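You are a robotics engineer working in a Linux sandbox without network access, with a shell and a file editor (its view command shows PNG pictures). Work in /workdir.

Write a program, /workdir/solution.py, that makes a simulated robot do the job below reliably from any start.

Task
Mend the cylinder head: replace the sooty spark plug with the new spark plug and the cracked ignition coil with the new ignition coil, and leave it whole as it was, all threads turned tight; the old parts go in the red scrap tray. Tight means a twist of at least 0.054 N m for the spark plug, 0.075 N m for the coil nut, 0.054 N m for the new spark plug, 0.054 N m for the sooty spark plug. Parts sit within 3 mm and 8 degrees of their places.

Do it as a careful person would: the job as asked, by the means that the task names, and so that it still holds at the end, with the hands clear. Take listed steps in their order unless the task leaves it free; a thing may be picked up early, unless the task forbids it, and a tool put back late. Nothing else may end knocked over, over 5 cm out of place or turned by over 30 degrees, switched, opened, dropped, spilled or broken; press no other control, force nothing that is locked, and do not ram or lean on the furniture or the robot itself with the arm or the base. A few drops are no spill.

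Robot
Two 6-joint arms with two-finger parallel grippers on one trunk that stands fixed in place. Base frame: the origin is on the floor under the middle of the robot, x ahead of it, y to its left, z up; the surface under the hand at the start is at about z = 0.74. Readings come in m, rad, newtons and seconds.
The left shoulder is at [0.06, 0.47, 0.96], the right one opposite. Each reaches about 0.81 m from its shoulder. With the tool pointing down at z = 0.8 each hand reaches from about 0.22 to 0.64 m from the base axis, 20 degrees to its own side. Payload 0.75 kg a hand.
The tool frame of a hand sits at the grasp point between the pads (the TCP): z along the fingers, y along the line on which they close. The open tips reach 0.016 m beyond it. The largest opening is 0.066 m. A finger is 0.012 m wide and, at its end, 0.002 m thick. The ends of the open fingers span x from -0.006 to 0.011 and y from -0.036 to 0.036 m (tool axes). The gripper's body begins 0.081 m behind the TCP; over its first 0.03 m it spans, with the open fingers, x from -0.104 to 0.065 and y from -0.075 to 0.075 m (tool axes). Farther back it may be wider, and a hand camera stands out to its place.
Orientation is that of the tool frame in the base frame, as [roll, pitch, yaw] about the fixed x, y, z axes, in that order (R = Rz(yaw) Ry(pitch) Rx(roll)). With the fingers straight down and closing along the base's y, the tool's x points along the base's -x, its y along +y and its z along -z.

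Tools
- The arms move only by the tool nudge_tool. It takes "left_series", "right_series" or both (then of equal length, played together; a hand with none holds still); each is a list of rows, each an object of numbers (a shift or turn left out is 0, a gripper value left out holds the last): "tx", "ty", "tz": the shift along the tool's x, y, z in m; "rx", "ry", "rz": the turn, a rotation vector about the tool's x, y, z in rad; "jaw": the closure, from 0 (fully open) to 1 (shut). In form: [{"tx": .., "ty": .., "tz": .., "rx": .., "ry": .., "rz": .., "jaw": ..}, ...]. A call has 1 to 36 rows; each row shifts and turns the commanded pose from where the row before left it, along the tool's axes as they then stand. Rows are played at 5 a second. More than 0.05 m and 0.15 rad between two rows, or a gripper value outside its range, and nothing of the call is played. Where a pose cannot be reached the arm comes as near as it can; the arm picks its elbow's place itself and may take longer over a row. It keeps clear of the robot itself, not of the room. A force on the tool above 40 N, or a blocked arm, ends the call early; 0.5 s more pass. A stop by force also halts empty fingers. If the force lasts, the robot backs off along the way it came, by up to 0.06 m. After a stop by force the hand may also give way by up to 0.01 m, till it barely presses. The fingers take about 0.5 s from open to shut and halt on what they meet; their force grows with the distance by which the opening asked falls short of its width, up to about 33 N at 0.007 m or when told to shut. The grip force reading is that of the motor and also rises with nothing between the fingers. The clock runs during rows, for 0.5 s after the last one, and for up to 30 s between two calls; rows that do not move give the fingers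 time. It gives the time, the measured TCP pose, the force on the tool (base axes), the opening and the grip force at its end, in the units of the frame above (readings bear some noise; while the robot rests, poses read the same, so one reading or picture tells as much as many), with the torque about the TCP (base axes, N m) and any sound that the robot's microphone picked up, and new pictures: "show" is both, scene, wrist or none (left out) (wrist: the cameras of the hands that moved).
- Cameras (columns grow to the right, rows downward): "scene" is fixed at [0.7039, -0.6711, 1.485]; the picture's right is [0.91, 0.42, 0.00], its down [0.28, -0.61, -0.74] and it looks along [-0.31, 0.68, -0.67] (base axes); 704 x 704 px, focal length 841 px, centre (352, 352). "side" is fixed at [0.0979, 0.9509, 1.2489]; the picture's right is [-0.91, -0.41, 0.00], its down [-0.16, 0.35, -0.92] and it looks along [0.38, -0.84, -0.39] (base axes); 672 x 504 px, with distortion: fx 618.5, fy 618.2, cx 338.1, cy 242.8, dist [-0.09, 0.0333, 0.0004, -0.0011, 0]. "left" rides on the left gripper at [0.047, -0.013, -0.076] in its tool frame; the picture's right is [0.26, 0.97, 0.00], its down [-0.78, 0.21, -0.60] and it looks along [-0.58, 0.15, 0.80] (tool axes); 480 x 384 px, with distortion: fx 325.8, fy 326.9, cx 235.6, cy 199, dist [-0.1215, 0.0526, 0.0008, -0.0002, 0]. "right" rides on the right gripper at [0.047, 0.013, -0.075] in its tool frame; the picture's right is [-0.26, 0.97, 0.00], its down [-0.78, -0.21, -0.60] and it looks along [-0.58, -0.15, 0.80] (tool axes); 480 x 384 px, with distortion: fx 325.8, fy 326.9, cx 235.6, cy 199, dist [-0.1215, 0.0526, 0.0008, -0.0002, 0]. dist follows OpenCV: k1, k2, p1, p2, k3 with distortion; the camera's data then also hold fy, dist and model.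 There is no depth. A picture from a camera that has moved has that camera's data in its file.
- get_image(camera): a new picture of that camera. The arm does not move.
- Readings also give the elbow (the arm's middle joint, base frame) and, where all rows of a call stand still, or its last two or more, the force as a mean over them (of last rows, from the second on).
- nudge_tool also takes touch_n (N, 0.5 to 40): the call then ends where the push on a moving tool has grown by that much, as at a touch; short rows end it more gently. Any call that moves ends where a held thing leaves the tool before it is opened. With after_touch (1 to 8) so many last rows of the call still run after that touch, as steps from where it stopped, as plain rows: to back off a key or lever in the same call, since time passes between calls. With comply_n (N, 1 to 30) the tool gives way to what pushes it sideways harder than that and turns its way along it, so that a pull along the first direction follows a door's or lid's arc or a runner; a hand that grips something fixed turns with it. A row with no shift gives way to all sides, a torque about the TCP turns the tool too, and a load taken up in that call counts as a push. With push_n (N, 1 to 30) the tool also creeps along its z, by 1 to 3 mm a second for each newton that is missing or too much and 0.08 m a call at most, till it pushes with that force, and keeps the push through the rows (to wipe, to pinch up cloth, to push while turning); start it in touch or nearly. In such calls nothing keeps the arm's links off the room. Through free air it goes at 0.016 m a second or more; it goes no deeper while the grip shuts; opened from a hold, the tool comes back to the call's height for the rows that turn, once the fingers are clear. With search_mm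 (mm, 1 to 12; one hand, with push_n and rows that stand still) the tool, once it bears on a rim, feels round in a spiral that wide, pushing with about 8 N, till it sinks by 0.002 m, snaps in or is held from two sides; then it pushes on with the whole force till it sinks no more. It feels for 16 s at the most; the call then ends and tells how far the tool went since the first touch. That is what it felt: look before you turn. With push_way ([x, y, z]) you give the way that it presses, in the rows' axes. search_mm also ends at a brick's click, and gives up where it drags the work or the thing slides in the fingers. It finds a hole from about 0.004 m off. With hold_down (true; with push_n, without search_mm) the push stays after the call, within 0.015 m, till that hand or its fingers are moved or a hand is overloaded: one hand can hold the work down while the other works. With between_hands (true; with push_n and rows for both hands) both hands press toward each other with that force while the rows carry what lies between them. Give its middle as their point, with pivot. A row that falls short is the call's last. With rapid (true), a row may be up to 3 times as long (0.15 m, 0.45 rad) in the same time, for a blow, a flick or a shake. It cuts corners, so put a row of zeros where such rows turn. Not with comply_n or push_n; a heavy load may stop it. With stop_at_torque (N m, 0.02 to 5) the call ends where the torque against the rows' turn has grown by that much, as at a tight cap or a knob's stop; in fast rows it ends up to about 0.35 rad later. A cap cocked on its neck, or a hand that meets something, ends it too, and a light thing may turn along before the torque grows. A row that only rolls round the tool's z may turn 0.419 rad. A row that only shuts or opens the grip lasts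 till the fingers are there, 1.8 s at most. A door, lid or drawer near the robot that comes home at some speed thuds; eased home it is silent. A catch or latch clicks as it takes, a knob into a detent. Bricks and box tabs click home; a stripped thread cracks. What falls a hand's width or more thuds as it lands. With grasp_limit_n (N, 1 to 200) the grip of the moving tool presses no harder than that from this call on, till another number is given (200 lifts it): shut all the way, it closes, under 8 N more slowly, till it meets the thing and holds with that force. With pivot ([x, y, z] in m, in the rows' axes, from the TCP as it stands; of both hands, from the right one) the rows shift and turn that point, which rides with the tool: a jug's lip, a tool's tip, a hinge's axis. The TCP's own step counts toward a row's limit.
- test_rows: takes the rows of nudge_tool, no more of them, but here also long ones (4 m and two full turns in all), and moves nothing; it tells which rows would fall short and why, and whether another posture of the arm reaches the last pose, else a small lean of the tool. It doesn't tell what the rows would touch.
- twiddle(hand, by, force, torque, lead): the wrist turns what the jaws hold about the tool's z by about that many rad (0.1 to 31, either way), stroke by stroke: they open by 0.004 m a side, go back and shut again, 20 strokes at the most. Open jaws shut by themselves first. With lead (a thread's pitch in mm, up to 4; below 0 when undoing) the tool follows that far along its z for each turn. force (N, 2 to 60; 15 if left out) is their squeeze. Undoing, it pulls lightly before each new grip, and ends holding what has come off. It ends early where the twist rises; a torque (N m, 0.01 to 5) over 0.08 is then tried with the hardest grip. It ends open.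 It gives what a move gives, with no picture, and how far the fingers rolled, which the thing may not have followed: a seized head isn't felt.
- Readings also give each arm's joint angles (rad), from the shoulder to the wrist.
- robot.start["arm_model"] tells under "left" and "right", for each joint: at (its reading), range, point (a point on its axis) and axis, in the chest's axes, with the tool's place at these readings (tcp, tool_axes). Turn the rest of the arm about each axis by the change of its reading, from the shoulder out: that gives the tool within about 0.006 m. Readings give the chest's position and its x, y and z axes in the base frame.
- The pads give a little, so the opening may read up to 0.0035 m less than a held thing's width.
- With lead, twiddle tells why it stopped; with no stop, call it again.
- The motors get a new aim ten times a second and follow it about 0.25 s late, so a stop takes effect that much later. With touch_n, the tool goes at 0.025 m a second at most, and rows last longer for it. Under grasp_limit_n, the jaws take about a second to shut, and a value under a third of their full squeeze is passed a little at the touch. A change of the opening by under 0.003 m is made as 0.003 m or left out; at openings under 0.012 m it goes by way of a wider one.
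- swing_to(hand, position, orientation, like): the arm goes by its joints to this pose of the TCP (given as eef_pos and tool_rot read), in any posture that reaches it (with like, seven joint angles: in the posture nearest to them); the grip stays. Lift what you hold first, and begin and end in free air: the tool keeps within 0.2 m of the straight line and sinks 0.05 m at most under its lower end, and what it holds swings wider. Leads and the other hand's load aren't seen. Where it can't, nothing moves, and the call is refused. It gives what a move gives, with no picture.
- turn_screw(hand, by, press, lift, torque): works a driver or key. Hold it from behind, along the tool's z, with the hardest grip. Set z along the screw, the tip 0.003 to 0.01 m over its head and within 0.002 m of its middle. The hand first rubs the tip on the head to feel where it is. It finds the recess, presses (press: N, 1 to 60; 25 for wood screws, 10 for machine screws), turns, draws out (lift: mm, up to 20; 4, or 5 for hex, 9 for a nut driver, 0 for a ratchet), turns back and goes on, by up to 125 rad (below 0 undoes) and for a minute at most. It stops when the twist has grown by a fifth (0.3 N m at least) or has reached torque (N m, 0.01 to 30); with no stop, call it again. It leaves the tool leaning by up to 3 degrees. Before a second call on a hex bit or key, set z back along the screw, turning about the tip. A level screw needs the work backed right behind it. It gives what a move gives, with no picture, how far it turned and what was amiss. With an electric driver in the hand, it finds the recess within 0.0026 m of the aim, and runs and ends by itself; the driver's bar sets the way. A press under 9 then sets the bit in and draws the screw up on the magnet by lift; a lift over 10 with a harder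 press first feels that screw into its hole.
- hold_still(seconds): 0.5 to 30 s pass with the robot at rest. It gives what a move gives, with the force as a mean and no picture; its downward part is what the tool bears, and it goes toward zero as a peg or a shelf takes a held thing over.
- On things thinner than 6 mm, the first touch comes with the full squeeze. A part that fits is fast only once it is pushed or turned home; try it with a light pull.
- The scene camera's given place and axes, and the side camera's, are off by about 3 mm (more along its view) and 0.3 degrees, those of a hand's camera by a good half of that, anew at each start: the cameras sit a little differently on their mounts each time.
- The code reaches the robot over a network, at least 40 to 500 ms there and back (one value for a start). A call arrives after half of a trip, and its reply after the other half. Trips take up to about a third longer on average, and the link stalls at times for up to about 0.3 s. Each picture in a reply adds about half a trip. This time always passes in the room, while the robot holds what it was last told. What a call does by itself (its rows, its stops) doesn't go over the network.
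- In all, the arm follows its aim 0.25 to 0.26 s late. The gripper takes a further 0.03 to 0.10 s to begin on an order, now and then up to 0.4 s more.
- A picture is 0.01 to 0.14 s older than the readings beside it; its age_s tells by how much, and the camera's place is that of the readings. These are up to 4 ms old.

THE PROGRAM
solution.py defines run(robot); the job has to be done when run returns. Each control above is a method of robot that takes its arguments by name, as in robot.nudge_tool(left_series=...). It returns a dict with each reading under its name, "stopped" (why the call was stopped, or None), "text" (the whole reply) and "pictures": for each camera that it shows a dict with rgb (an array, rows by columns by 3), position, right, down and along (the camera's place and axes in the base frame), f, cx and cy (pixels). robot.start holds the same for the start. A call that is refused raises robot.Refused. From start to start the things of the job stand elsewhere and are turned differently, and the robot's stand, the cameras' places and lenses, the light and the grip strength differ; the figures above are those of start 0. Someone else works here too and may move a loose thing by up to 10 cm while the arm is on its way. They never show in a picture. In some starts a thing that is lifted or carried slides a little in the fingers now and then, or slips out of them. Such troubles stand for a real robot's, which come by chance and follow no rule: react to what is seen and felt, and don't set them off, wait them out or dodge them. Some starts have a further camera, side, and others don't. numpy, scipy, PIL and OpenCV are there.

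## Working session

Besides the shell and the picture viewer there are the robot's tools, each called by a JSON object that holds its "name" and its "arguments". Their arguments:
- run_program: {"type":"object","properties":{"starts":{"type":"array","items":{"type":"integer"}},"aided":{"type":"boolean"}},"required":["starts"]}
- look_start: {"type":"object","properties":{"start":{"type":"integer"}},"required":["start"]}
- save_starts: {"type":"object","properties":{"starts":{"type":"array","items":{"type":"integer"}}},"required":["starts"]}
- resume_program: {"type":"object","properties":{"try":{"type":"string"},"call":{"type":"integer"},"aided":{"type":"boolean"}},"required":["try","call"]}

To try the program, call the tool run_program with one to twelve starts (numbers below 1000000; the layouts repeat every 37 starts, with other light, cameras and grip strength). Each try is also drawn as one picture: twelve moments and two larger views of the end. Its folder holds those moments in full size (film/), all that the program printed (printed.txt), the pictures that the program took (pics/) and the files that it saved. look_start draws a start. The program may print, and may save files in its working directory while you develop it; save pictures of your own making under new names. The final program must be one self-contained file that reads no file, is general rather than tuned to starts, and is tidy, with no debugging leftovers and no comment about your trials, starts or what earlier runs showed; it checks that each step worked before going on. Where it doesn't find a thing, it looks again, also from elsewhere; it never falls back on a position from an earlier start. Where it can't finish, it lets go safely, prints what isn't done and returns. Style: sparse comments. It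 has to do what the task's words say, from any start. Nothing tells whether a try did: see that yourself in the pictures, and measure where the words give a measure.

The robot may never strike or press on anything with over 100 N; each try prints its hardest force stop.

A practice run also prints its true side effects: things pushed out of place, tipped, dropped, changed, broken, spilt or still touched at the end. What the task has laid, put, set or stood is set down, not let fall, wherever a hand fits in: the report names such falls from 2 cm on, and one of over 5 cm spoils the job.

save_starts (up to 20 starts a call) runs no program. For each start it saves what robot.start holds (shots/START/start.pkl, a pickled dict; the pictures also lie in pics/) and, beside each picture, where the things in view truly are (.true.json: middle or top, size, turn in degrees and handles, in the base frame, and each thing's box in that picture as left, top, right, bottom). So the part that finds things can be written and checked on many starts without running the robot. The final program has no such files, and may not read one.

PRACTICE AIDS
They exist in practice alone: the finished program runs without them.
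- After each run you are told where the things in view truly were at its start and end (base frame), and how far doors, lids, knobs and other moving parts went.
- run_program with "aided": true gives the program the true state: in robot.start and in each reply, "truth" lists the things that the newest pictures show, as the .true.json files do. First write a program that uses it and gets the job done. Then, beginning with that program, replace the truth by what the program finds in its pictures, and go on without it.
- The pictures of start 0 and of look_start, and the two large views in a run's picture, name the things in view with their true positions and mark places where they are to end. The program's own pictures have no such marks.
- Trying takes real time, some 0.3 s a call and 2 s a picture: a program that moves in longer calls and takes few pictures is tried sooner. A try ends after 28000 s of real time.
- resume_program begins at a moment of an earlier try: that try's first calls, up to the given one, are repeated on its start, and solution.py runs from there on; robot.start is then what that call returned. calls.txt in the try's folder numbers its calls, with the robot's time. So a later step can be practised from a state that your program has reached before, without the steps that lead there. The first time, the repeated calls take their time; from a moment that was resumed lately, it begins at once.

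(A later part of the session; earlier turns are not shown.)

```bash
cd /workdir; cat src/d_survey.py src/e_search.py
```

```text
# How a threaded part is worked: its way along the thread, the turn of a stroke, the strokes of a call, the opening for
# the way back, the turns between readings of the torque before and after it rises, and the torque that counts as tight.
Thread = collections.namedtuple("Thread", "travel sweep batch gap coarse fine tight")
PITCH = 1.25 * MM

# What parts of one kind share: the seat, the grip from above and its width, the thread, the directions that may point down
# when one lies loose, other holds (place, turns about the axis or None for any, width), and the tilt from which it stands up.
Kind = collections.namedtuple("Kind", "seat grip width thread rests holds steady")
NUT = Kind(NUT_SEAT, (0, 0, 20.5), 13, Thread(7 * MM, 62 * DEG, 4, 19 * MM, 15.5 * DEG, 4 * DEG, 0.125),
           [-Z, Z, (0, 0.97, 0.22)], [((0, 0, 4), None, 15)], 45 * DEG)
PLUG = Kind(PLUG_SEAT, (0, 0, 67), 10.4, Thread(6.25 * MM, 300 * DEG, 1, 15.5 * MM, 50 * DEG, 15 * DEG, 0.075),
            [X], [((0, 0, 57), None, 10), ((0, 0, 24), None, 14.5)], 6 * DEG)
COIL = Kind(COIL_SEAT, (-3, 0, -6), 30, None,
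            [Z, -Z, (-0.92, 0, -0.38)] + [(x, side * y, z) for side in (1, -1) for x, y, z in ((0, 1, -0.05), (-0.44, 0.87, -0.23), (0.42, 0.82, -0.38))],
            [((0, 0, -11), (0, 180), 30), ((-6.7, 0, -12.5), (90, 270), 49), ((0, 0, -50), None, 21)], 6 * DEG)


class Part:
    """A loose part. Its pose is in the work frame, or in the tool's while it is held. Its tint is a range of hue, saturation and brightness."""

    def __init__(self, name, kind, solids, tint, home=None, scrap=False):
        self.name, self.kind, self.solids, self.shape = name, kind, solids, Shape(solids)
        self.tint, self.home, self.scrap = tint, home, scrap
        self.seat, self.thread, self.width = kind.seat, kind.thread, kind.width * MM
        self.grip = downward(np.array(kind.grip) * MM, np.pi)
        self.pose, self.place = kind.seat, "head" if home is None else "block"

    @property
    def middle(self):
        return apply(self.pose, self.shape.middle)


class Survey:
    """Where things are, and the looks that tell it."""

    def __init__(self, robot):
        self.right, self.left = Arm(robot, "right"), Arm(robot, "left")
        self.right.other, self.left.other = self.left, self.right
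        self.nut = Part("coil nut", NUT, nut_solids(), [(33, 65), (0.25, 1), (0.3, 9)])
        self.old_coil = Part("cracked ignition coil", COIL, coil_solids(False), [(8, 35), (0.2, 1), (0, 9)], scrap=True)
        self.old_plug = Part("sooty spark plug", PLUG, plug_solids(False), [(10, 55), (0.15, 1), (0, 9)], scrap=True)
        self.new_coil = Part("new ignition coil", COIL, coil_solids(), [(-180, 180), (0, 1), (0, 0.55)], COIL_IN_BLOCK)
        self.new_plug = Part("new spark plug", PLUG, plug_solids(), [(-180, 180), (0, 0.3), (0, 9)], PLUG_IN_BLOCK)
        self.parts = [self.nut, self.old_coil, self.old_plug, self.new_plug, self.new_coil]
        self.base = self.block = self.tray = None

    def head(self):
        return Shape(head_solids() + [solid for part in self.parts if part.place == "head" for solid in placed(part.solids, part.pose)])

    def spares(self):
        return Shape(block_solids() + [solid for part in self.parts if part.place == "block" for solid in placed(part.solids, part.home)])

    def scene(self, but=None):
        """The known things with their poses."""
        fixed = [(self.head(), np.eye(4)), (self.spares(), self.block), (Shape(tray_solids()), self.tray), (Shape(stand_solids()), self.base)]
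        return fixed + [(part.shape, part.pose) for part in self.parts if part.place in ("bench", "tray") and part is not but]

    def from_base(self, *point):
        return apply(self.base, point)

    def to_base(self, points):
        return apply(inv(self.base), points)

    def in_block(self, part):
        pose = self.block @ part.home
        return frame(pose[:3, 3], np.pi * Z) if part.kind is PLUG else pose

    def on_seat(self, part, height=0.0, yaw=0.0):
        """The pose of a part above its seat; a threaded one is turned from the middle of the hand's strokes."""
        if part.kind is PLUG:
            yaw += self.right.solve(downward((0, 0, 0.125)), Arm.USUAL)[5] - np.pi
        return raised(part.seat, height) @ frame(turn=yaw * Z)

    def stand_by(self, arm):
        side = 1 if arm is self.left else -1
        goal = downward(self.from_base(0.33, side * 0.44, 1.06), -side * 0.3)
        if length(arm.miss(goal)[:3]) > 0.03:
            arm.travel(goal, pace=0.04)

    def see_head(self, arm=None, **options):
        arm = arm or self.right
        return arm.learn(lambda e: inv(arm.pose_at(arm.q, e) @ arm.mount_at(e)), arm.view(), self.head(), arm.in_hand(), **options)

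    def find_head(self):
        arm = self.right
        self.left.go(downward((0.3, 0.46, 1.08), -0.3), pace=0.04, swing=True)
        arm.go(downward((0.36, -0.42, 1.05)), pace=0.04, swing=True)
        arm.calibrate()
        for x, y in ((0.34, -0.14), (0.38, -0.22), (0.3, -0.05), (0.42, -0.3)):
            arm.go(downward((x, y, 1.05)), pace=0.04, show="wrist")
            view = arm.view()
            hue, saturation, _ = hues(view)
            best = None
            for patch in blobs((hue > 9) & (hue < 27) & (saturation > 0.45), 150)[:4]:
                spot = arm.on_plane(view, patch.mean(0), 0.895)
                for yaw in np.array([0, -15, 15, -30, 30]) * DEG:
                    pose = inv(arm.camera) @ frame(spot - 0.155 * Z, yaw * Z)
                    fit = Fit(view, self.head(), pose, spread((20, 20, 10), (4, 4, 8)), arm.in_hand(), search=20, reach=12)
                    if fit.count > 300 and (best is None or fit.quality > best.quality):
                        best = fit
                    if best and best.quality > 0.6:
                        break
            if best and best.quality > 0.55:
                found = arm.camera @ best.pose
                top = apply(found, 0.15 * Z)
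                arm.base = inv(frame(top - 0.15 * Z, rotvec(found) * Z))
                self.see_head(start=best.pose, reach=3)
                return
        raise Trouble("the cylinder head was not found")

    def survey_head(self):
        arm = self.right
        for at, yaw in (((-0.05, 0.02, 0.24), -40), ((-0.03, -0.03, 0.21), 85), ((-0.04, -0.01, 0.2), 30)):
            arm.go(downward(at, yaw * DEG), show="wrist")
            self.see_head(search=16)
        turn = frame(turn=(heading(arm.base) + arm.errors[11] + arm.errors[0]) * Z)
        self.base = frame(arm.pose[:3, 3] - apply(turn, arm.reading[:3, 3])) @ turn

    def ready_left(self):
        """Tie the left arm to the work frame by views of the head."""
        arm = self.left
        arm.calibrate()
        arm.base = self.base
        good = 0
        for x, y, yaw in ((0.33, 0.2, -60), (0.3, 0.12, -20), (0.36, 0.12, -95), (0.3, 0.15, -50)):
            arm.go(downward(self.from_base(x, y, 1.02), yaw * DEG), pace=0.04, show="wrist")
            good += self.see_head(arm, search=16 if good else 40, reach=5 if good else 12, least=0.55).quality >= 0.55
            if good == 2:
                return
        raise Trouble("the left camera did not find the head")

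    def see_block(self):
        """Look for the block in the present view; True where it was found."""
        arm = self.right
        if self.block is not None:
            fit = arm.see(self.spares(), self.block, spread((4, 4, 3), (0.6, 0.6, 3)), reach=10)
            if fit.quality > 0.55 and fit.count > 100:
                self.block = fit.pose
                return True
        hue, saturation, value = hues(arm.view())
        wood = (hue > 22) & (hue < 45) & (saturation > 0.3)
        pose, share = arm.footprint(wood, value < 0.4, BLOCK_HALF + 0.002, 0.02)
        if share < 0.3:
            return False
        fits = [arm.see(self.spares(), pose @ frame(turn=yaw * Z), spread((10, 10, 4), (0.7, 0.7, 6)), search=12, reach=10) for yaw in (0, np.pi)]
        fit = max(fits, key=lambda fit: fit.quality)
        if fit.quality > 0.5 and fit.count > 100:
            self.block = fit.pose
        return self.block is fit.pose

    def find_block(self):
        for x, y, yaw in ((0.27, -0.3, 0), (0.3, -0.42, 0), (0.3, -0.2, 0), (0.4, -0.35, 0), (0.25, -0.1, 80), (0.42, -0.48, 0)):
            self.right.travel(downward(self.from_base(x, y, 1.04), yaw * DEG), pace=0.04, show="wrist")
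            if self.see_block():
                return
        raise Trouble("the spares block was not found")

    def see_tray(self, known=None):
        hue, saturation, value = hues(self.left.view())
        return self.left.footprint((np.abs(hue + 2) < 14) & (saturation > 0.25), value < 0.4, TRAY_HALF, TRAY_RIM, known)

    def find_tray(self):
        """Look from afar for a hint of the tray, then from above it."""
        arm, hint = self.left, self.tray
        lookouts = [(0.3, 0.33, -50), (0.27, 0.3, 0), (0.36, 0.4, -80), (0.28, 0.18, 0), (0.42, 0.3, -90)]
        offsets = [((-0.04, 0.05, 0.22), -50), ((-0.06, 0, 0.26), 0), ((0, 0.07, 0.26), -90), ((0.03, 0.05, 0.26), -120)]
        for attempt in range(9):
            poses = [] if hint is None else [downward(hint[:3, 3] + shift, yaw * DEG) for shift, yaw in offsets]
            poses = [pose for pose in poses if arm.reaches(pose) and self.to_base(pose[:3, 3])[0] > 0.23]
            x, y, yaw = lookouts[attempt % len(lookouts)]
            arm.travel(poses[attempt // 2 % len(poses)] if poses else downward(self.from_base(x, y, 1.04), yaw * DEG), pace=0.04, show="wrist")
            pose, share = self.see_tray()
            if share > (0.5 if poses and length(pose[:3, 3] - hint[:3, 3]) < 0.03 else 0.9):
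                self.tray = pose
                return
            hint = pose if share > 0.2 else None
        raise Trouble("the scrap tray was not found")

    def height_of(self, part, station, highest):
        """How far above a station the part shows in the right camera, or None where it does not show."""
        place, part.place = part.place, "lost"
        scene, part.place = self.scene(), place
        turns = (0, 20, 40) if part.kind is NUT else (0,)
        fits = [self.right.see(part.shape, raised(station, height) @ frame(turn=turn * DEG * Z), spread((0.4, 0.4, 2), (1, 1, 6)), scene)
                for height in np.arange(0, highest, 0.003) for turn in turns]
        best = max(fits, key=lambda fit: fit.quality)
        return best.pose[2, 3] - station[2, 3] if best.quality > 0.5 else None


def is_clear(pose, points, scene, margin=0.0):
    """Whether points of the hand keep off the bench and its things, the more so the farther they are from the fingertips."""
    wanted = margin + 0.0008 + 0.05 * (FINGERTIP - points[:, 2]).clip(0, 0.15)
    points = apply(pose, points)
    return (points[:, 2] > wanted).all() and all((shape.distance(apply(inv(at), points)) > wanted).all() for shape, at in scene)


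def first_hit(eye, ray, scene):
    """How far a ray goes till it meets a thing or the bench."""
    return min([eye[2] / -ray[2]] + [shape.cast(apply(inv(at), eye), (ray @ at[:3, :3])[None])[0][0] for shape, at in scene])


def resting(down):
    """The turn that makes a direction point down."""
    down = unit(np.array(down, float))
    across = unit(np.cross(down, Y if abs(down[1]) < 0.5 else X))
    return frame(turn=np.array([across, np.cross(across, down), -down]))


class Search(Survey):
    """Finding a part that is not where it should be."""

    def vantages(self, target, *distances):
        """Arms and poses from which a hand camera has a clear sight of a place."""
        scene = self.scene()
        arms = [(self.right, 1), (self.left, -1)][::1 if self.to_base(target)[1] < 0.1 else -1]
        for distance, (arm, side), yaw in itertools.product(distances, arms, (20, 85, -45, 135, -100)):
            hand, mount = downward((0, 0, 0), side * yaw * DEG), arm.mount_at(arm.errors)
            ray = (hand @ mount)[:3, :3] @ unit(np.array([0, -0.3, 1]))
            eye = target - distance * ray
            pose = frame(eye - apply(hand, mount[:3, 3])) @ hand
            if (self.to_base(pose[:3, 3])[0] > 0.22 and first_hit(eye, ray, scene) > distance - 0.02
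                    and is_clear(pose, hand_points(Arm.OPEN), scene, 0.015) and arm.reaches(pose)):
                yield arm, pose

    def look_from(self, arm, pose):
        self.stand_by(arm.other)
        arm.travel(pose, gap=Arm.OPEN, pace=0.04, show="wrist")
        if arm is self.right:
            self.see_block()

    def patches(self, arm, part, scene):
        """Patches of a part's tint that stand out from a level face in the present view, each with that face's height."""
        view, camera = arm.view(), arm.camera
        grid = np.stack(np.meshgrid(*[np.arange(0, size, 2) for size in view.size]), -1)
        depth, thing, solid, _ = view.render(arm.in_hand() + arm.in_view(scene), grid.reshape(-1, 2))
        rays = view.ray(grid) @ camera[:3, :3].T
        depth = np.minimum(depth.reshape(grid.shape[:2]), camera[2, 3] / np.maximum(-rays[..., 2], 0.05))
        hits = camera[:3, 3] + rays * depth[..., None]
        label = (100 * thing + solid).reshape(depth.shape).astype(np.float32)
        plain = cv2.morphologyEx(label, cv2.MORPH_GRADIENT, np.ones((5, 5), np.uint8)) == 0
        plain &= (np.abs(hits[..., 2:] - LEVELS).min(-1) < 0.001) & (outside(self.to_base(hits)[..., :2], (0.2, -0.7), (0.68, 0.7)) < 0)
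        ground = cv2.medianBlur(view.rgb, 121).astype(float)
        mask = length(view.smooth - ground) > 0.22 * (ground.mean(2) + 30)
        for channel, (low, high) in zip(hues(view), part.tint):
            mask &= (channel >= low) & (channel <= high)
        mask = cv2.morphologyEx((mask[::2, ::2] & plain).astype(np.uint8), cv2.MORPH_CLOSE, np.ones((3, 3), np.uint8))
        size, found = np.sort(np.ptp(part.shape.points, axis=0))[1:].prod(), []
        for patch in blobs(mask, 6):
            columns, rows = patch.astype(int).T
            if 0.06 < ((2 * depth[rows, columns] / view.focal[0]) ** 2).sum() / size < 2.5:
                found.append((2 * patch, np.median(hits[rows, columns, 2])))
        return found

    def fit_loose(self, arm, part, pose, scene):
        """Fit a part that lies flat near a pose or, where that fits much better, leans on something."""
        pivot = frame(apply(pose, part.shape.middle))
        slack = 0.1 if tilt(pose) < DEG else 2.5
        flat, leaning = (arm.see(part.shape, pose, hinged(pose, pivot, cov), scene, search=14, reach=6, bold=True)
                         for cov in (spread((6, 6, 0.2), (slack, slack, 8)), spread((6, 6, 4), 12)))
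        sunk = lowest(leaning.pose, part.shape.points) < -0.003
        return leaning if leaning.quality > flat.quality + 0.15 and not sunk else flat

    def spot(self, arm, part, near, radius):
        """Fits of a part to the patches within a radius of a place in the present view, the best first."""
        view, camera, scene, hand, found = arm.view(), arm.camera, self.scene(part), arm.in_hand(), []
        patches = [(length(arm.on_plane(view, patch.mean(0), floor)[:2] - near[:2]), patch, floor) for patch, floor in self.patches(arm, part, scene)]
        for _, patch, floor in sorted((entry for entry in patches if entry[0] < radius), key=lambda entry: -len(entry[1]))[:5]:
            trials = []
            for down, yaw in itertools.product(part.kind.rests, np.arange(0, 360, 12) * DEG):
                turn = frame(turn=yaw * Z) @ resting(down) @ frame(-part.shape.middle)
                height = floor - lowest(turn, part.shape.points)
                pose = inv(camera) @ frame(arm.on_plane(view, patch.mean(0), height)) @ turn
                outline = Outline(view, part.shape, pose, hand)
                if len(outline.point) >= 12:
                    shifted, score = outline.best_shift(pose, 30)
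                    middle = arm.on_plane(view, view.pixel(apply(shifted, part.shape.middle)), height)
                    trials.append((score, frame(middle) @ turn))
            fits = [self.fit_loose(arm, part, pose, scene) for _, pose in sorted(trials, key=lambda trial: -trial[0])[:6]]
            for fit in fits:
                covered = view.render([(part.shape, inv(camera) @ fit.pose)], patch)[1] == 0
                fit.quality *= min(1, 0.3 + covered.mean())
            found += sorted(fits, key=lambda fit: -fit.quality)[:1]
        return sorted(found, key=lambda fit: -fit.quality)

    def accept(self, part, pose):
        """Take a pose as that of a loose part."""
        if tilt(pose) < 8 * DEG:
            turn = heading(pose)
            if part.kind is NUT:
                turn = np.pi + (turn + 30 * DEG) % (60 * DEG) - 30 * DEG
            pose = frame(pose[:3, 3], turn * Z)
        part.pose = pose
        in_tray = outside(apply(inv(self.tray), part.middle)[:2], -TRAY_HALF, TRAY_HALF) < -0.012
        part.place = "tray" if in_tray and lowest(pose, part.shape.points) < 0.02 else "bench"

    def refit(self, arm, part):
        """Look for a loose part close to where it was; True where it was found."""
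        fit = self.fit_loose(arm, part, part.pose, self.scene(part))
        if fit.quality > 0.5:
            self.accept(part, fit.pose)
        return fit.quality > 0.5

    def at_station(self, part):
        """Whether a part that was lost over its seat or over its hole in the block stands there."""
        stations = [("head", self.on_seat(part), self.see_head)]
        if part.home is not None:
            stations.append(("block", self.in_block(part), self.see_block))
        for place, station, look in stations:
            if length(station[:2, 3] - part.pose[:2, 3]) < 0.025:
                self.look_from(self.right, raised(station @ part.grip, 0.05))
                look()
                station = station if place == "head" else self.in_block(part)
                height = self.height_of(part, station, 0.03 if part.kind is COIL else 0.012)
                if height is not None:
                    part.pose, part.place = raised(station, max(height, 0)), place
                    return True
        return False

    def locate(self, part):
        """Search for a part, outwards from where it was last known."""
        part.place = "lost"
        if self.at_station(part):
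            return
        last = part.middle * [1, 1, 0] + 0.3 * Z
        last -= first_hit(last, -Z, self.scene()) * Z
        grid = [self.from_base(x, y, 0) * [1, 1, 0] for x in (0.26, 0.39, 0.52) for y in np.arange(-0.55, 0.56, 0.22)]
        doubtful = []
        for target, count in [(last, 2)] + [(point, 1) for point in sorted(grid, key=lambda point: length(point - last))]:
            for arm, pose in itertools.islice(self.vantages(target, 0.36), count):
                self.look_from(arm, pose)
                for guess in [apply(fit.pose, part.shape.middle) for fit in self.spot(arm, part, target, 0.4)[:2] if fit.quality > 0.42]:
                    if sum(length(guess - place) < 0.02 for place in doubtful) < 2 and self.confirm(part, guess):
                        return
                    doubtful.append(guess)
        raise Trouble("the %s was not found" % part.name)

    def confirm(self, part, guess):
        for arm, pose in itertools.islice(self.vantages(guess, 0.19, 0.25, 0.31), 2):
            self.look_from(arm, pose)
            fits = self.spot(arm, part, guess, 0.04)
            if fits and fits[0].quality > 0.55:
                self.accept(part, fits[0].pose)
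                return True
        return False
```

```bash
cd /workdir; cat src/f_handling.py
```

```text
Grasp = collections.namedtuple("Grasp", "pose width")
SPARE = 12 * MM


class Handling(Search):
    """Taking loose parts up and putting them down."""

    def grasps(self, part):
        """Ways to take a part as it lies, each with a cost and a key that like grasps share."""
        level, floor = np.arctan2(part.pose[2, 1], part.pose[2, 0]) / DEG, lowest(part.pose, part.shape.points)
        for index, (at, turns, width) in enumerate(part.kind.holds):
            hand = hand_points(width * MM + SPARE)
            for turn, swing in itertools.product(turns or level + np.arange(0, 360, 15), range(-180, 180, 10)):
                pose = downward(np.array(at) * MM, turn * DEG) @ frame(turn=swing * DEG * Y) @ frame((-0.003, 0, 0.006 - FINGERTIP))
                tool = part.pose @ pose
                lean = np.pi - tilt(tool)
                short = max(floor + 0.001 - lowest(tool, hand), 0) / np.cos(lean)
                if lean < 55 * DEG and short < 0.005:
                    yield lean ** 2 + abs(tool[2, 1]) + 0.05 * index + 50 * short, (index, swing), Grasp(backed(pose, short), width * MM)

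    def can_take(self, arm, part, grasp, scene):
        pose, hand = part.pose @ grasp.pose, hand_points(grasp.width + SPARE)
        hover = backed(pose, 0.03)
        return (part.shape.distance(apply(grasp.pose, hand_points(grasp.width + 0.003))).min() > 0
                and all(is_clear(backed(pose, way), hand, [(part.shape, part.pose)] + scene) for way in (0, 0.01, 0.02, 0.03))
                and all(is_clear(raised(start, way), hand, scene) for start in (pose, hover) for way in (0.02, 0.05, 0.09))
                and arm.reaches(pose, hover))

    def leans(self, part, hold):
        """Leans of the hand at which a part so held may be let go, the best first, each with a cost."""
        options = []
        for lean in np.arange(-70, 71, 10) * DEG:
            pose = downward((0, 0, 0)) @ frame(turn=lean * Y) @ hold
            if part.scrap:
                cost = 20 * (apply(pose, part.shape.middle)[2] - lowest(pose, part.shape.points))
            else:
                cost = tilt(pose) if tilt(pose) < part.kind.steady else 3 + 2 * abs(tilt(pose) - 95 * DEG)
            options.append((cost + 0.5 * lean ** 2, lean))
        return sorted(options)

    def spots(self, arm, part, upright, scene):
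        """Where an arm may put a part: in the tray, in the block, where the other arm can take it, or beside the head."""
        if part.scrap and arm is self.left:
            spots = apply(self.tray, [(0, y, TRAY_FLOOR) for y in (0.035, -0.035)])
            others = [other.middle for other in self.parts if other.place == "tray"]
            return sorted(spots, key=lambda spot: -sum(length(spot - other) for other in others))
        if part.kind is PLUG and upright and not part.scrap:
            return [self.in_block(part)[:3, 3]] * (arm is self.right)
        grid = np.array(list(itertools.product(np.arange(0.24, 0.47, 0.02), np.arange(-0.6, 0.11, 0.02), [0])))
        spots = apply(self.base, grid) * [1, 1, 0]
        room = np.min([3 * (grid[:, 0] - 0.22)] + [shape.distance(apply(inv(at), spots + 0.002 * Z)) for shape, at in scene], axis=0)
        cramped = length(grid[:, :2] - self.right.pivots[0, :2]) < 0.3
        if part.scrap or arm is self.left:
            cost = 0.3 * np.abs(grid[:, 1]) - room.clip(max=0.08)
        else:
            cost = 0.1 * length(spots) + (spots[:, 1] > -0.1) + cramped - room.clip(max=0.08 if upright else 0.18)
        return spots[np.argsort(cost)[[0, 3, 9, 20, 35, 55]]]

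    def placing(self, arm, part, hold, gap, lean, scene):
        """A tool pose of this lean that puts a part down in a clear place, from where it can be taken on, or None."""
        tool = downward((0, 0, 0)) @ frame(turn=lean * Y)
        upright = tilt(tool @ hold) < part.kind.steady
        if tilt(tool @ hold) < 6 * DEG:
            tool = frame(turn=np.cross((tool @ hold)[:3, 2], Z)) @ tool
        hand, points = hand_points(gap + 0.016), apply(tool @ hold, part.shape.points)
        tool = frame(-np.r_[(points.min(0) + points.max(0))[:2] / 2, points[:, 2].min()]) @ tool
        lifts = [lift for lift in (0, 0.002, 0.004) if is_clear(raised(tool, lift), hand, [])]
        taker, choices = self.next_grips(arm, part, tool, hold)
        yaws = sorted(range(-165, 180, 15), key=lambda yaw: abs(abs(yaw) - 90 * (len(choices[0]) == 2)))

        def free(arm, goals):
            return not goals or all(is_clear(goal, hand, scene) for goal in goals) and arm.reaches(*goals)

        for spot, yaw in itertools.product(self.spots(arm, part, upright, scene), yaws) if lifts else ():
            outward = self.to_base(spot) - arm.pivots[0]
            place = frame(spot + (lifts[0] + 0.0002) * Z, (np.arctan2(outward[1], outward[0]) + yaw * DEG) * Z)
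            if (free(arm, [place @ pose for pose in (tool, backed(tool, 0.03), raised(tool, 0.04))])
                    and any(free(taker, [place @ pose for pose in poses]) for poses in choices)):
                return place @ tool
        return None

    def next_grips(self, arm, part, tool, hold):
        """The arm that goes on with a part put down by a tool pose, and sets of poses of which it must be free to take one."""
        level = downward(tool[:3, 3] * [1, 1, 0] + 0.018 * Z)
        if part.scrap != (arm is self.left):
            return arm.other, [[level], [level @ frame(turn=np.pi * Z)]]
        if not part.scrap and tilt(tool @ hold) > part.kind.steady:
            return arm, [[raised(level, 0.012) @ frame(turn=side * 45 * DEG * Y) for side in (1, -1)]]
        return arm, [[tool @ hold @ part.grip] if part is self.new_coil else []]

    def plan(self, arm, part):
        """The grasp by which an arm can best take a part up and put it down again, or None."""
        scene, grasps = self.scene(part), list(self.grasps(part))
        options = [(cost + more, index, lean) for index, (cost, _, grasp) in enumerate(grasps) for more, lean in self.leans(part, inv(grasp.pose))]
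        takes, fruitless = {}, set()
        for _, index, lean in sorted(options):
            _, key, grasp = grasps[index]
            if (key, lean) in fruitless:
                continue
            if index not in takes:
                takes[index] = self.can_take(arm, part, grasp, scene)
            if takes[index]:
                if self.placing(arm, part, inv(grasp.pose), grasp.width, lean, scene) is not None:
                    return grasp
                fruitless.add((key, lean))
        return None

    def reach_for(self, arm, grip, gap, look, hover):
        """Bring the open fingers round a part, steered by what the camera shows on the way."""
        arm.travel(backed(grip(), hover), gap=gap, show="wrist")
        for _ in range(6):
            look()
            if length((inv(arm.pose) @ grip())[:2, 3]) < 0.005:
                arm.trim(backed(grip(), hover - 0.002), across=1, along=4)
                if arm.move(grip(), pace=0.007) and arm.force[2] < 6:
                    return arm.trim(grip())
                arm.go(backed(arm.pose, 0.01))
            goal = backed(grip(), hover)
            (arm.go if length(arm.miss(goal)[:3]) < 0.03 else arm.travel)(goal, show="wrist")
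        raise Trouble("the fingers did not get round a part")

    def pick(self, arm, part, grasp):
        """Take up a part from the block or from where it lies."""
        def grip():
            return (self.in_block(part) if part.place == "block" else part.pose) @ grasp.pose

        def look():
            if part.place != "block":
                return self.refit(arm, part)
            if not self.see_block():
                self.find_block()
                arm.travel(raised(grip(), 0.07), show="wrist")
                return self.see_block()
            return True

        arm.travel(raised(backed(grip(), 0.03), 0.05), gap=Arm.OPEN, pace=0.04, show="wrist")
        if not look():
            raise Trouble("the %s is not where it was" % part.name)
        self.reach_for(arm, grip, grasp.width + SPARE * (2 if part.place == "block" else 1), look, hover=0.03)
        part.pose = grip() @ inv(grasp.pose)
        if not arm.take(part, grasp.width):
            raise Trouble("the fingers missed the " + part.name)
        arm.go(raised(arm.pose, 0.045), pace=0.008)

    def put_down(self, arm):
        """Set the held part down where it belongs for now."""
        part = arm.held
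        to_tray = part.scrap and arm is self.left

        def choose():
            scene = self.scene()
            for _, lean in self.leans(part, part.pose):
                pose = self.placing(arm, part, part.pose, arm.gap, lean, scene)
                if pose is not None:
                    return pose
            raise Trouble("there is no room to put the %s down" % part.name)

        for _ in range(3):
            if to_tray:
                self.find_tray()
            arm.travel(raised(choose(), 0.09), pace=0.04, show="wrist")
            if not to_tray or self.see_tray(self.tray)[0] is self.tray:
                break
        if arm is self.right:
            self.see_block()
        arm.see_held()
        goal = choose()
        in_block = part.kind is PLUG and not part.scrap and tilt(goal @ part.pose) < DEG
        arm.travel(raised(goal, 0.03))
        if in_block:
            arm.trim(raised(goal, 0.03), along=3)
        above = arm.lower(goal, early=0.026 if in_block else 0.012)
        if above is None or above > 0.017:
            raise Trouble("the %s did not come to rest where it should" % part.name)
        arm.release("tray" if to_tray else "bench")
        if not to_tray:
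            self.accept(part, raised(part.pose, -above))
        arm.go(backed(arm.pose, 0.03), raised(backed(arm.pose, 0.03), 0.02), pace=0.015, show="wrist")

    def recover(self, part):
        """After a mishap: free the hands, find the part, and bring it to where its step can begin again."""
        for arm in (self.left, self.right):
            arm.back_off()
        taker = self.left if part.scrap else self.right
        for _ in range(6):
            for arm in (self.left, self.right):
                if arm.held:
                    self.stand_by(arm.other)
                    self.put_down(arm)
            if part.scrap and part.place == "tray":
                return
            self.locate(part)
            if part.place in ("head", "block") or (part.scrap and part.place == "tray"):
                return
            if not part.scrap and tilt(part.pose) < DEG and self.can_take(taker, part, Grasp(part.grip, part.width), self.scene(part)):
                return
            arm, grasp = taker, self.plan(taker, part)
            if grasp is None:
                arm, grasp = taker.other, self.plan(taker.other, part)
            if grasp is None:
                raise Trouble("the %s lies where the hands cannot take it" % part.name)
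            self.stand_by(arm.other)
            self.pick(arm, part, grasp)
        raise Trouble("the %s could not be set right" % part.name)
```

```bash
cd /workdir; cat src/g_job.py
```

```text
class Job(Handling):
    """The steps of the repair."""

    def lifts(self):
        """Pull lightly at what the fingers grip; False where it holds fast."""
        arm = self.right
        start = arm.pose
        for height in (0.005, 0.009):
            if not arm.move(raised(start, height), pace=0.003, feel=True) or arm.force[2] < -8.5:
                arm.ease()
                return False
        return True

    def wind_back(self, part, height, way):
        """Open the fingers and set them for the next stroke; way is 1 for tightening and -1 for undoing."""
        arm, thread = self.right, part.thread
        part.pose = self.on_seat(part, height, way * thread.sweep / 2)
        middle = arm.solve(self.on_seat(part, height) @ part.grip, Arm.USUAL)[5]
        arm.spin([arm.opening(thread.gap)] + arm.roll(middle - way * thread.sweep / 2 - arm.q[5]), show="wrist")
        self.see_head()
        arm.trim(part.pose @ part.grip, across=0.8, along=1.4)

    def strokes(self, part, way, count):
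        """Turn a part by so many strokes. The fingers end shut."""
        arm, thread = self.right, part.thread
        stroke = [arm.opening(0)] + arm.roll(way * thread.sweep)
        arm.spin((stroke + [arm.opening(thread.gap)] + arm.roll(-way * thread.sweep)) * (count - 1) + stroke)

    def misgrip(self, part):
        """By how much the fingers should rise, where the opening shows them on a flange or over the part."""
        if self.right.gap < part.width - 0.003:
            return -0.002
        return 0.001 * (self.right.gap > part.width + 0.0014)

    def withdraw(self, height, **options):
        """Rise, and bring the wrist back from the end of its range."""
        arm = self.right
        arm.go(raised(arm.pose, height), pace=0.015)
        arm.spin(arm.roll(-arm.q[5] * (abs(arm.q[5]) > 1.5)) or [{}], **options)

    def unscrew(self, part):
        arm, thread = self.right, part.thread
        rise, height, misses = PITCH * thread.sweep / (2 * np.pi), min(part.pose[2, 3] - part.seat[2, 3], thread.travel), 0
        grip = self.on_seat(part, height) @ part.grip
        self.reach_for(arm, lambda: grip, thread.gap + 0.002, self.see_head, hover=0.018 if part.kind is NUT else 0.028)
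        for _ in range(round(2 * thread.travel / rise / thread.batch) + 12):
            self.wind_back(part, height, -1)
            count = int(np.clip((thread.travel - height) / rise - 0.5, 0, thread.batch))
            self.strokes(part, -1, max(count, 1))
            height = np.clip(height + max(count, 1) * rise + self.misgrip(part), -0.002, thread.travel + 0.001)
            misses = (misses + 1) * (not arm.grips(part.width))
            if misses > 4:
                break
            if count == 0 and not misses:
                in_hand = inv(arm.pose) @ self.on_seat(part, thread.travel, thread.sweep / 2)
                if self.lifts() and arm.grips(part.width):
                    part.pose = arm.pose @ in_hand
                    arm.hold(part)
                    arm.go(raised(arm.pose, 0.015), pace=0.008)
                    return self.withdraw(0.03)
                arm.jaw(thread.gap)
        raise Trouble("the %s did not come off its thread" % part.name)

    def carry_over(self, goal, hover, ahead):
        """Bring the held part over its place, steered by the camera."""
        arm = self.right
        arm.travel(raised(goal(), hover + 0.012), show="wrist")
        for _ in range(3):
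            self.see_head()
            arm.see_held([(self.head(), np.eye(4))])
            if length(arm.miss(raised(goal(), hover))[:3]) < 0.005:
                break
            arm.go(raised(goal(), hover), pace=0.008, show="wrist")
        arm.trim(raised(goal(), hover), across=0.6, along=2.5, ahead=ahead)

    def start_thread(self, part):
        """Set the held part on its thread and turn till it holds against a pull. Returns its height above the seat."""
        arm, thread = self.right, part.thread
        yaw, turn = (thread.sweep / 2, thread.sweep) if part.kind is NUT else (0, thread.sweep / 2)
        for shift in np.array([0, 0, 2.5, -2.5]) * MM:
            def goal():
                return self.on_seat(part, thread.travel, yaw) @ inv(part.pose) @ frame(shift * X)

            self.carry_over(goal, 0.008, part.pose[2, 3])
            if arm.lower(goal(), early=0.002, late=0.014) is not None:
                arm.press(7)
                arm.spin(arm.roll(turn, 0.3))
                gap, in_hand = arm.gap, part.pose
                arm.give_up("head")
                if not self.lifts() or arm.gap < gap - 0.002:
                    return thread.travel - PITCH * turn / (2 * np.pi)
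                part.pose = arm.pose @ in_hand
                arm.hold(part)
                arm.spin(arm.roll(-turn))
        raise Trouble("the %s did not take on its thread" % part.name)

    def feel_seat(self, part):
        """One stroke in short turns; True where three readings running show the part tight."""
        arm, thread = self.right, part.thread
        rows, turned, torques = [arm.opening(0)], 0.0, []
        while turned < thread.sweep - 1e-6 or (torques and turned < thread.sweep + 5 * thread.fine):
            turn = thread.fine if torques else min(thread.coarse, thread.sweep - turned)
            arm.spin(rows + arm.roll(turn, 0.2) + [{}])
            rows, turned = [], turned + turn
            torques = torques + [arm.torque()] if arm.torque() > 0.055 and arm.grips(part.width) else []
            if len(torques) >= 3 and np.mean(torques[-3:]) >= thread.tight:
                return True
        return False

    def tighten(self, part, height):
        arm, thread = self.right, part.thread
        rise, offset, misses = PITCH * thread.sweep / (2 * np.pi), 0.0, 0
        for _ in range(round(2 * thread.travel / rise / thread.batch) + 8):
            self.wind_back(part, max(height, 0) + offset, 1)
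            count = int(np.clip(height / rise - 0.2, 0, thread.batch))
            if count:
                self.strokes(part, 1, count)
            elif self.feel_seat(part):
                return arm.jaw(thread.gap)
            height -= max(count, 1) * rise
            offset = np.clip(offset + self.misgrip(part), -0.006, 0.004)
            misses = (misses + 1) * (not arm.grips(part.width))
            if misses > 4:
                break
        raise Trouble("the %s did not come tight" % part.name)

    def pull_coil(self, coil):
        arm = self.right
        self.reach_for(arm, lambda: coil.pose @ coil.grip, 0.046, self.see_head, hover=0.03)
        if not arm.take(coil, coil.width):
            raise Trouble("the fingers missed the " + coil.name)
        start = arm.pose
        arm.move(raised(start, 0.025), pace=0.004)
        arm.go(raised(start, 0.05), pace=0.008)
        if arm.force[2] < -8:
            arm.release("head")
            raise Trouble("the %s holds fast" % coil.name)

    def push_coil(self, coil):
        """Set the held coil on the plug and push till it snaps home."""
        arm = self.right

        def goal():
            return COIL_SEAT @ inv(coil.pose)

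        for _ in range(3):
            self.carry_over(goal, 0.038, 0.06)
            if not arm.move(raised(goal(), 0.016), pace=0.005, show="wrist") or arm.force[2] > 6:
                continue
            self.see_head()
            arm.trim(raised(goal(), 0.015), along=2, ahead=0.02)
            above = arm.lower(raised(goal(), 0.001), early=0.01)
            heard = "snap" in arm.reply["text"]
            for force in (12, 17, 22, 26) if above is not None and above < 0.005 else ():
                if heard or not arm.press(force):
                    break
                heard = "snap" in arm.reply["text"]
            if heard or "snap" in arm.reply["text"]:
                return arm.release("head")
        raise Trouble("the %s did not snap home" % coil.name)

    def hand_over(self, part):
        """Pass the right hand's part to the left one, which takes it crosswise."""
        right, left = self.right, self.left
        at, short = ((0, 0, -0.045), 0.004) if part.kind is COIL else ((0, 0, 0.027), 0.007)
        offer = downward(self.from_base(0.3, 0, 0.97), 0, 45 * DEG * X) @ frame(-apply(part.pose, at))
        right.travel(downward((min(offer[0, 3], -0.06), 0, 0.25)))
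        right.go(offer, show="wrist")
        right.see_held()

        def grip(pose):
            return backed(downward(apply(pose, at), -90 * DEG, -45 * DEG * X), short)

        pose = right.pose @ part.pose
        left.go(backed(grip(pose), 0.08), backed(grip(pose), 0.035), gap=Arm.OPEN, show="wrist")
        both = Shape(part.solids + placed(finger_solids(right.gap), inv(part.pose)))
        fit = left.see(both, pose, spread(4, 1.5), search=20, reach=8)
        if fit.quality > 0.5:
            pose = fit.pose
        left.go(grip(pose), pace=0.01)
        left.trim(grip(pose), across=1.5, along=2)
        left.jaw(0)
        if left.gap < 0.005:
            raise Trouble("the left hand missed the " + part.name)
        right.give_up("hand")
        part.pose = pose
        left.hold(part)
        right.jaw(part.width + 0.016)
        right.go(backed(right.pose, 0.05), pace=0.02)

    def take_out(self, part):
        (self.unscrew if part.thread else self.pull_coil)(part)

    def remove(self, part):
        """Take a part off the head: the nut goes on the bench, the old parts go in the tray."""
        if part.place != "head":
            return
        self.stand_by(self.left)
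        self.take_out(part)
        if part.scrap:
            self.hand_over(part)
            self.put_down(self.left)
            self.stand_by(self.left)
        else:
            self.put_down(self.right)
            if not self.refit(self.right, part) or tilt(part.pose) > DEG:
                raise Trouble("the nut does not stand where it was put")

    def install(self, part):
        self.stand_by(self.left)
        if part.place == "head":
            self.take_out(part)
        else:
            self.pick(self.right, part, Grasp(part.grip, part.width))
        if part.thread:
            self.tighten(part, self.start_thread(part))
        else:
            self.push_coil(part)
        part.pose = part.seat
        self.withdraw(0.04, show="wrist")
        self.see_head()
        if (self.height_of(part, part.seat, 0.01) or 0) > 0.0025:
            raise Trouble("the %s sits too high" % part.name)

    def insist(self, step, part):
        """Do a step, and after each mishap recover and do it again."""
        for attempt in range(7):
            try:
                if attempt:
                    self.recover(part)
                return step(part)
            except Trouble as trouble:
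                print("Mishap:", trouble)
        raise Trouble("the %s could not be dealt with" % part.name)

    def leave(self):
        """Put down what is held and take the hands away."""
        for arm in (self.left, self.right):
            try:
                if arm.held:
                    self.put_down(arm)
            except Trouble as trouble:
                print("Mishap:", trouble)
            try:
                if arm.held:
                    arm.lower(arm.pose, late=0.25)
                    arm.release("lost")
                arm.back_off()
                if self.base is not None:
                    self.stand_by(arm)
            except Trouble as trouble:
                print("Mishap:", trouble)


def run(robot):
    job = Job(robot)
    steps = [(job.remove, part) for part in (job.nut, job.old_coil, job.old_plug)]
    steps += [(job.install, part) for part in (job.new_plug, job.new_coil, job.nut)]
    try:
        for look in (job.find_head, job.survey_head, job.find_block, job.ready_left, job.find_tray):
            look()
        while steps:
            job.insist(*steps[0])
            steps.pop(0)
        print("Done: the new spark plug and coil are fitted, the threads are tight, and the old parts lie in the tray.")
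    except Trouble as trouble:
        print("Stopped: %s. Not done: %s." % (trouble, ", ".join("%s the %s" % (step.__name__, part.name) for step, part in steps)))
    job.leave()
```

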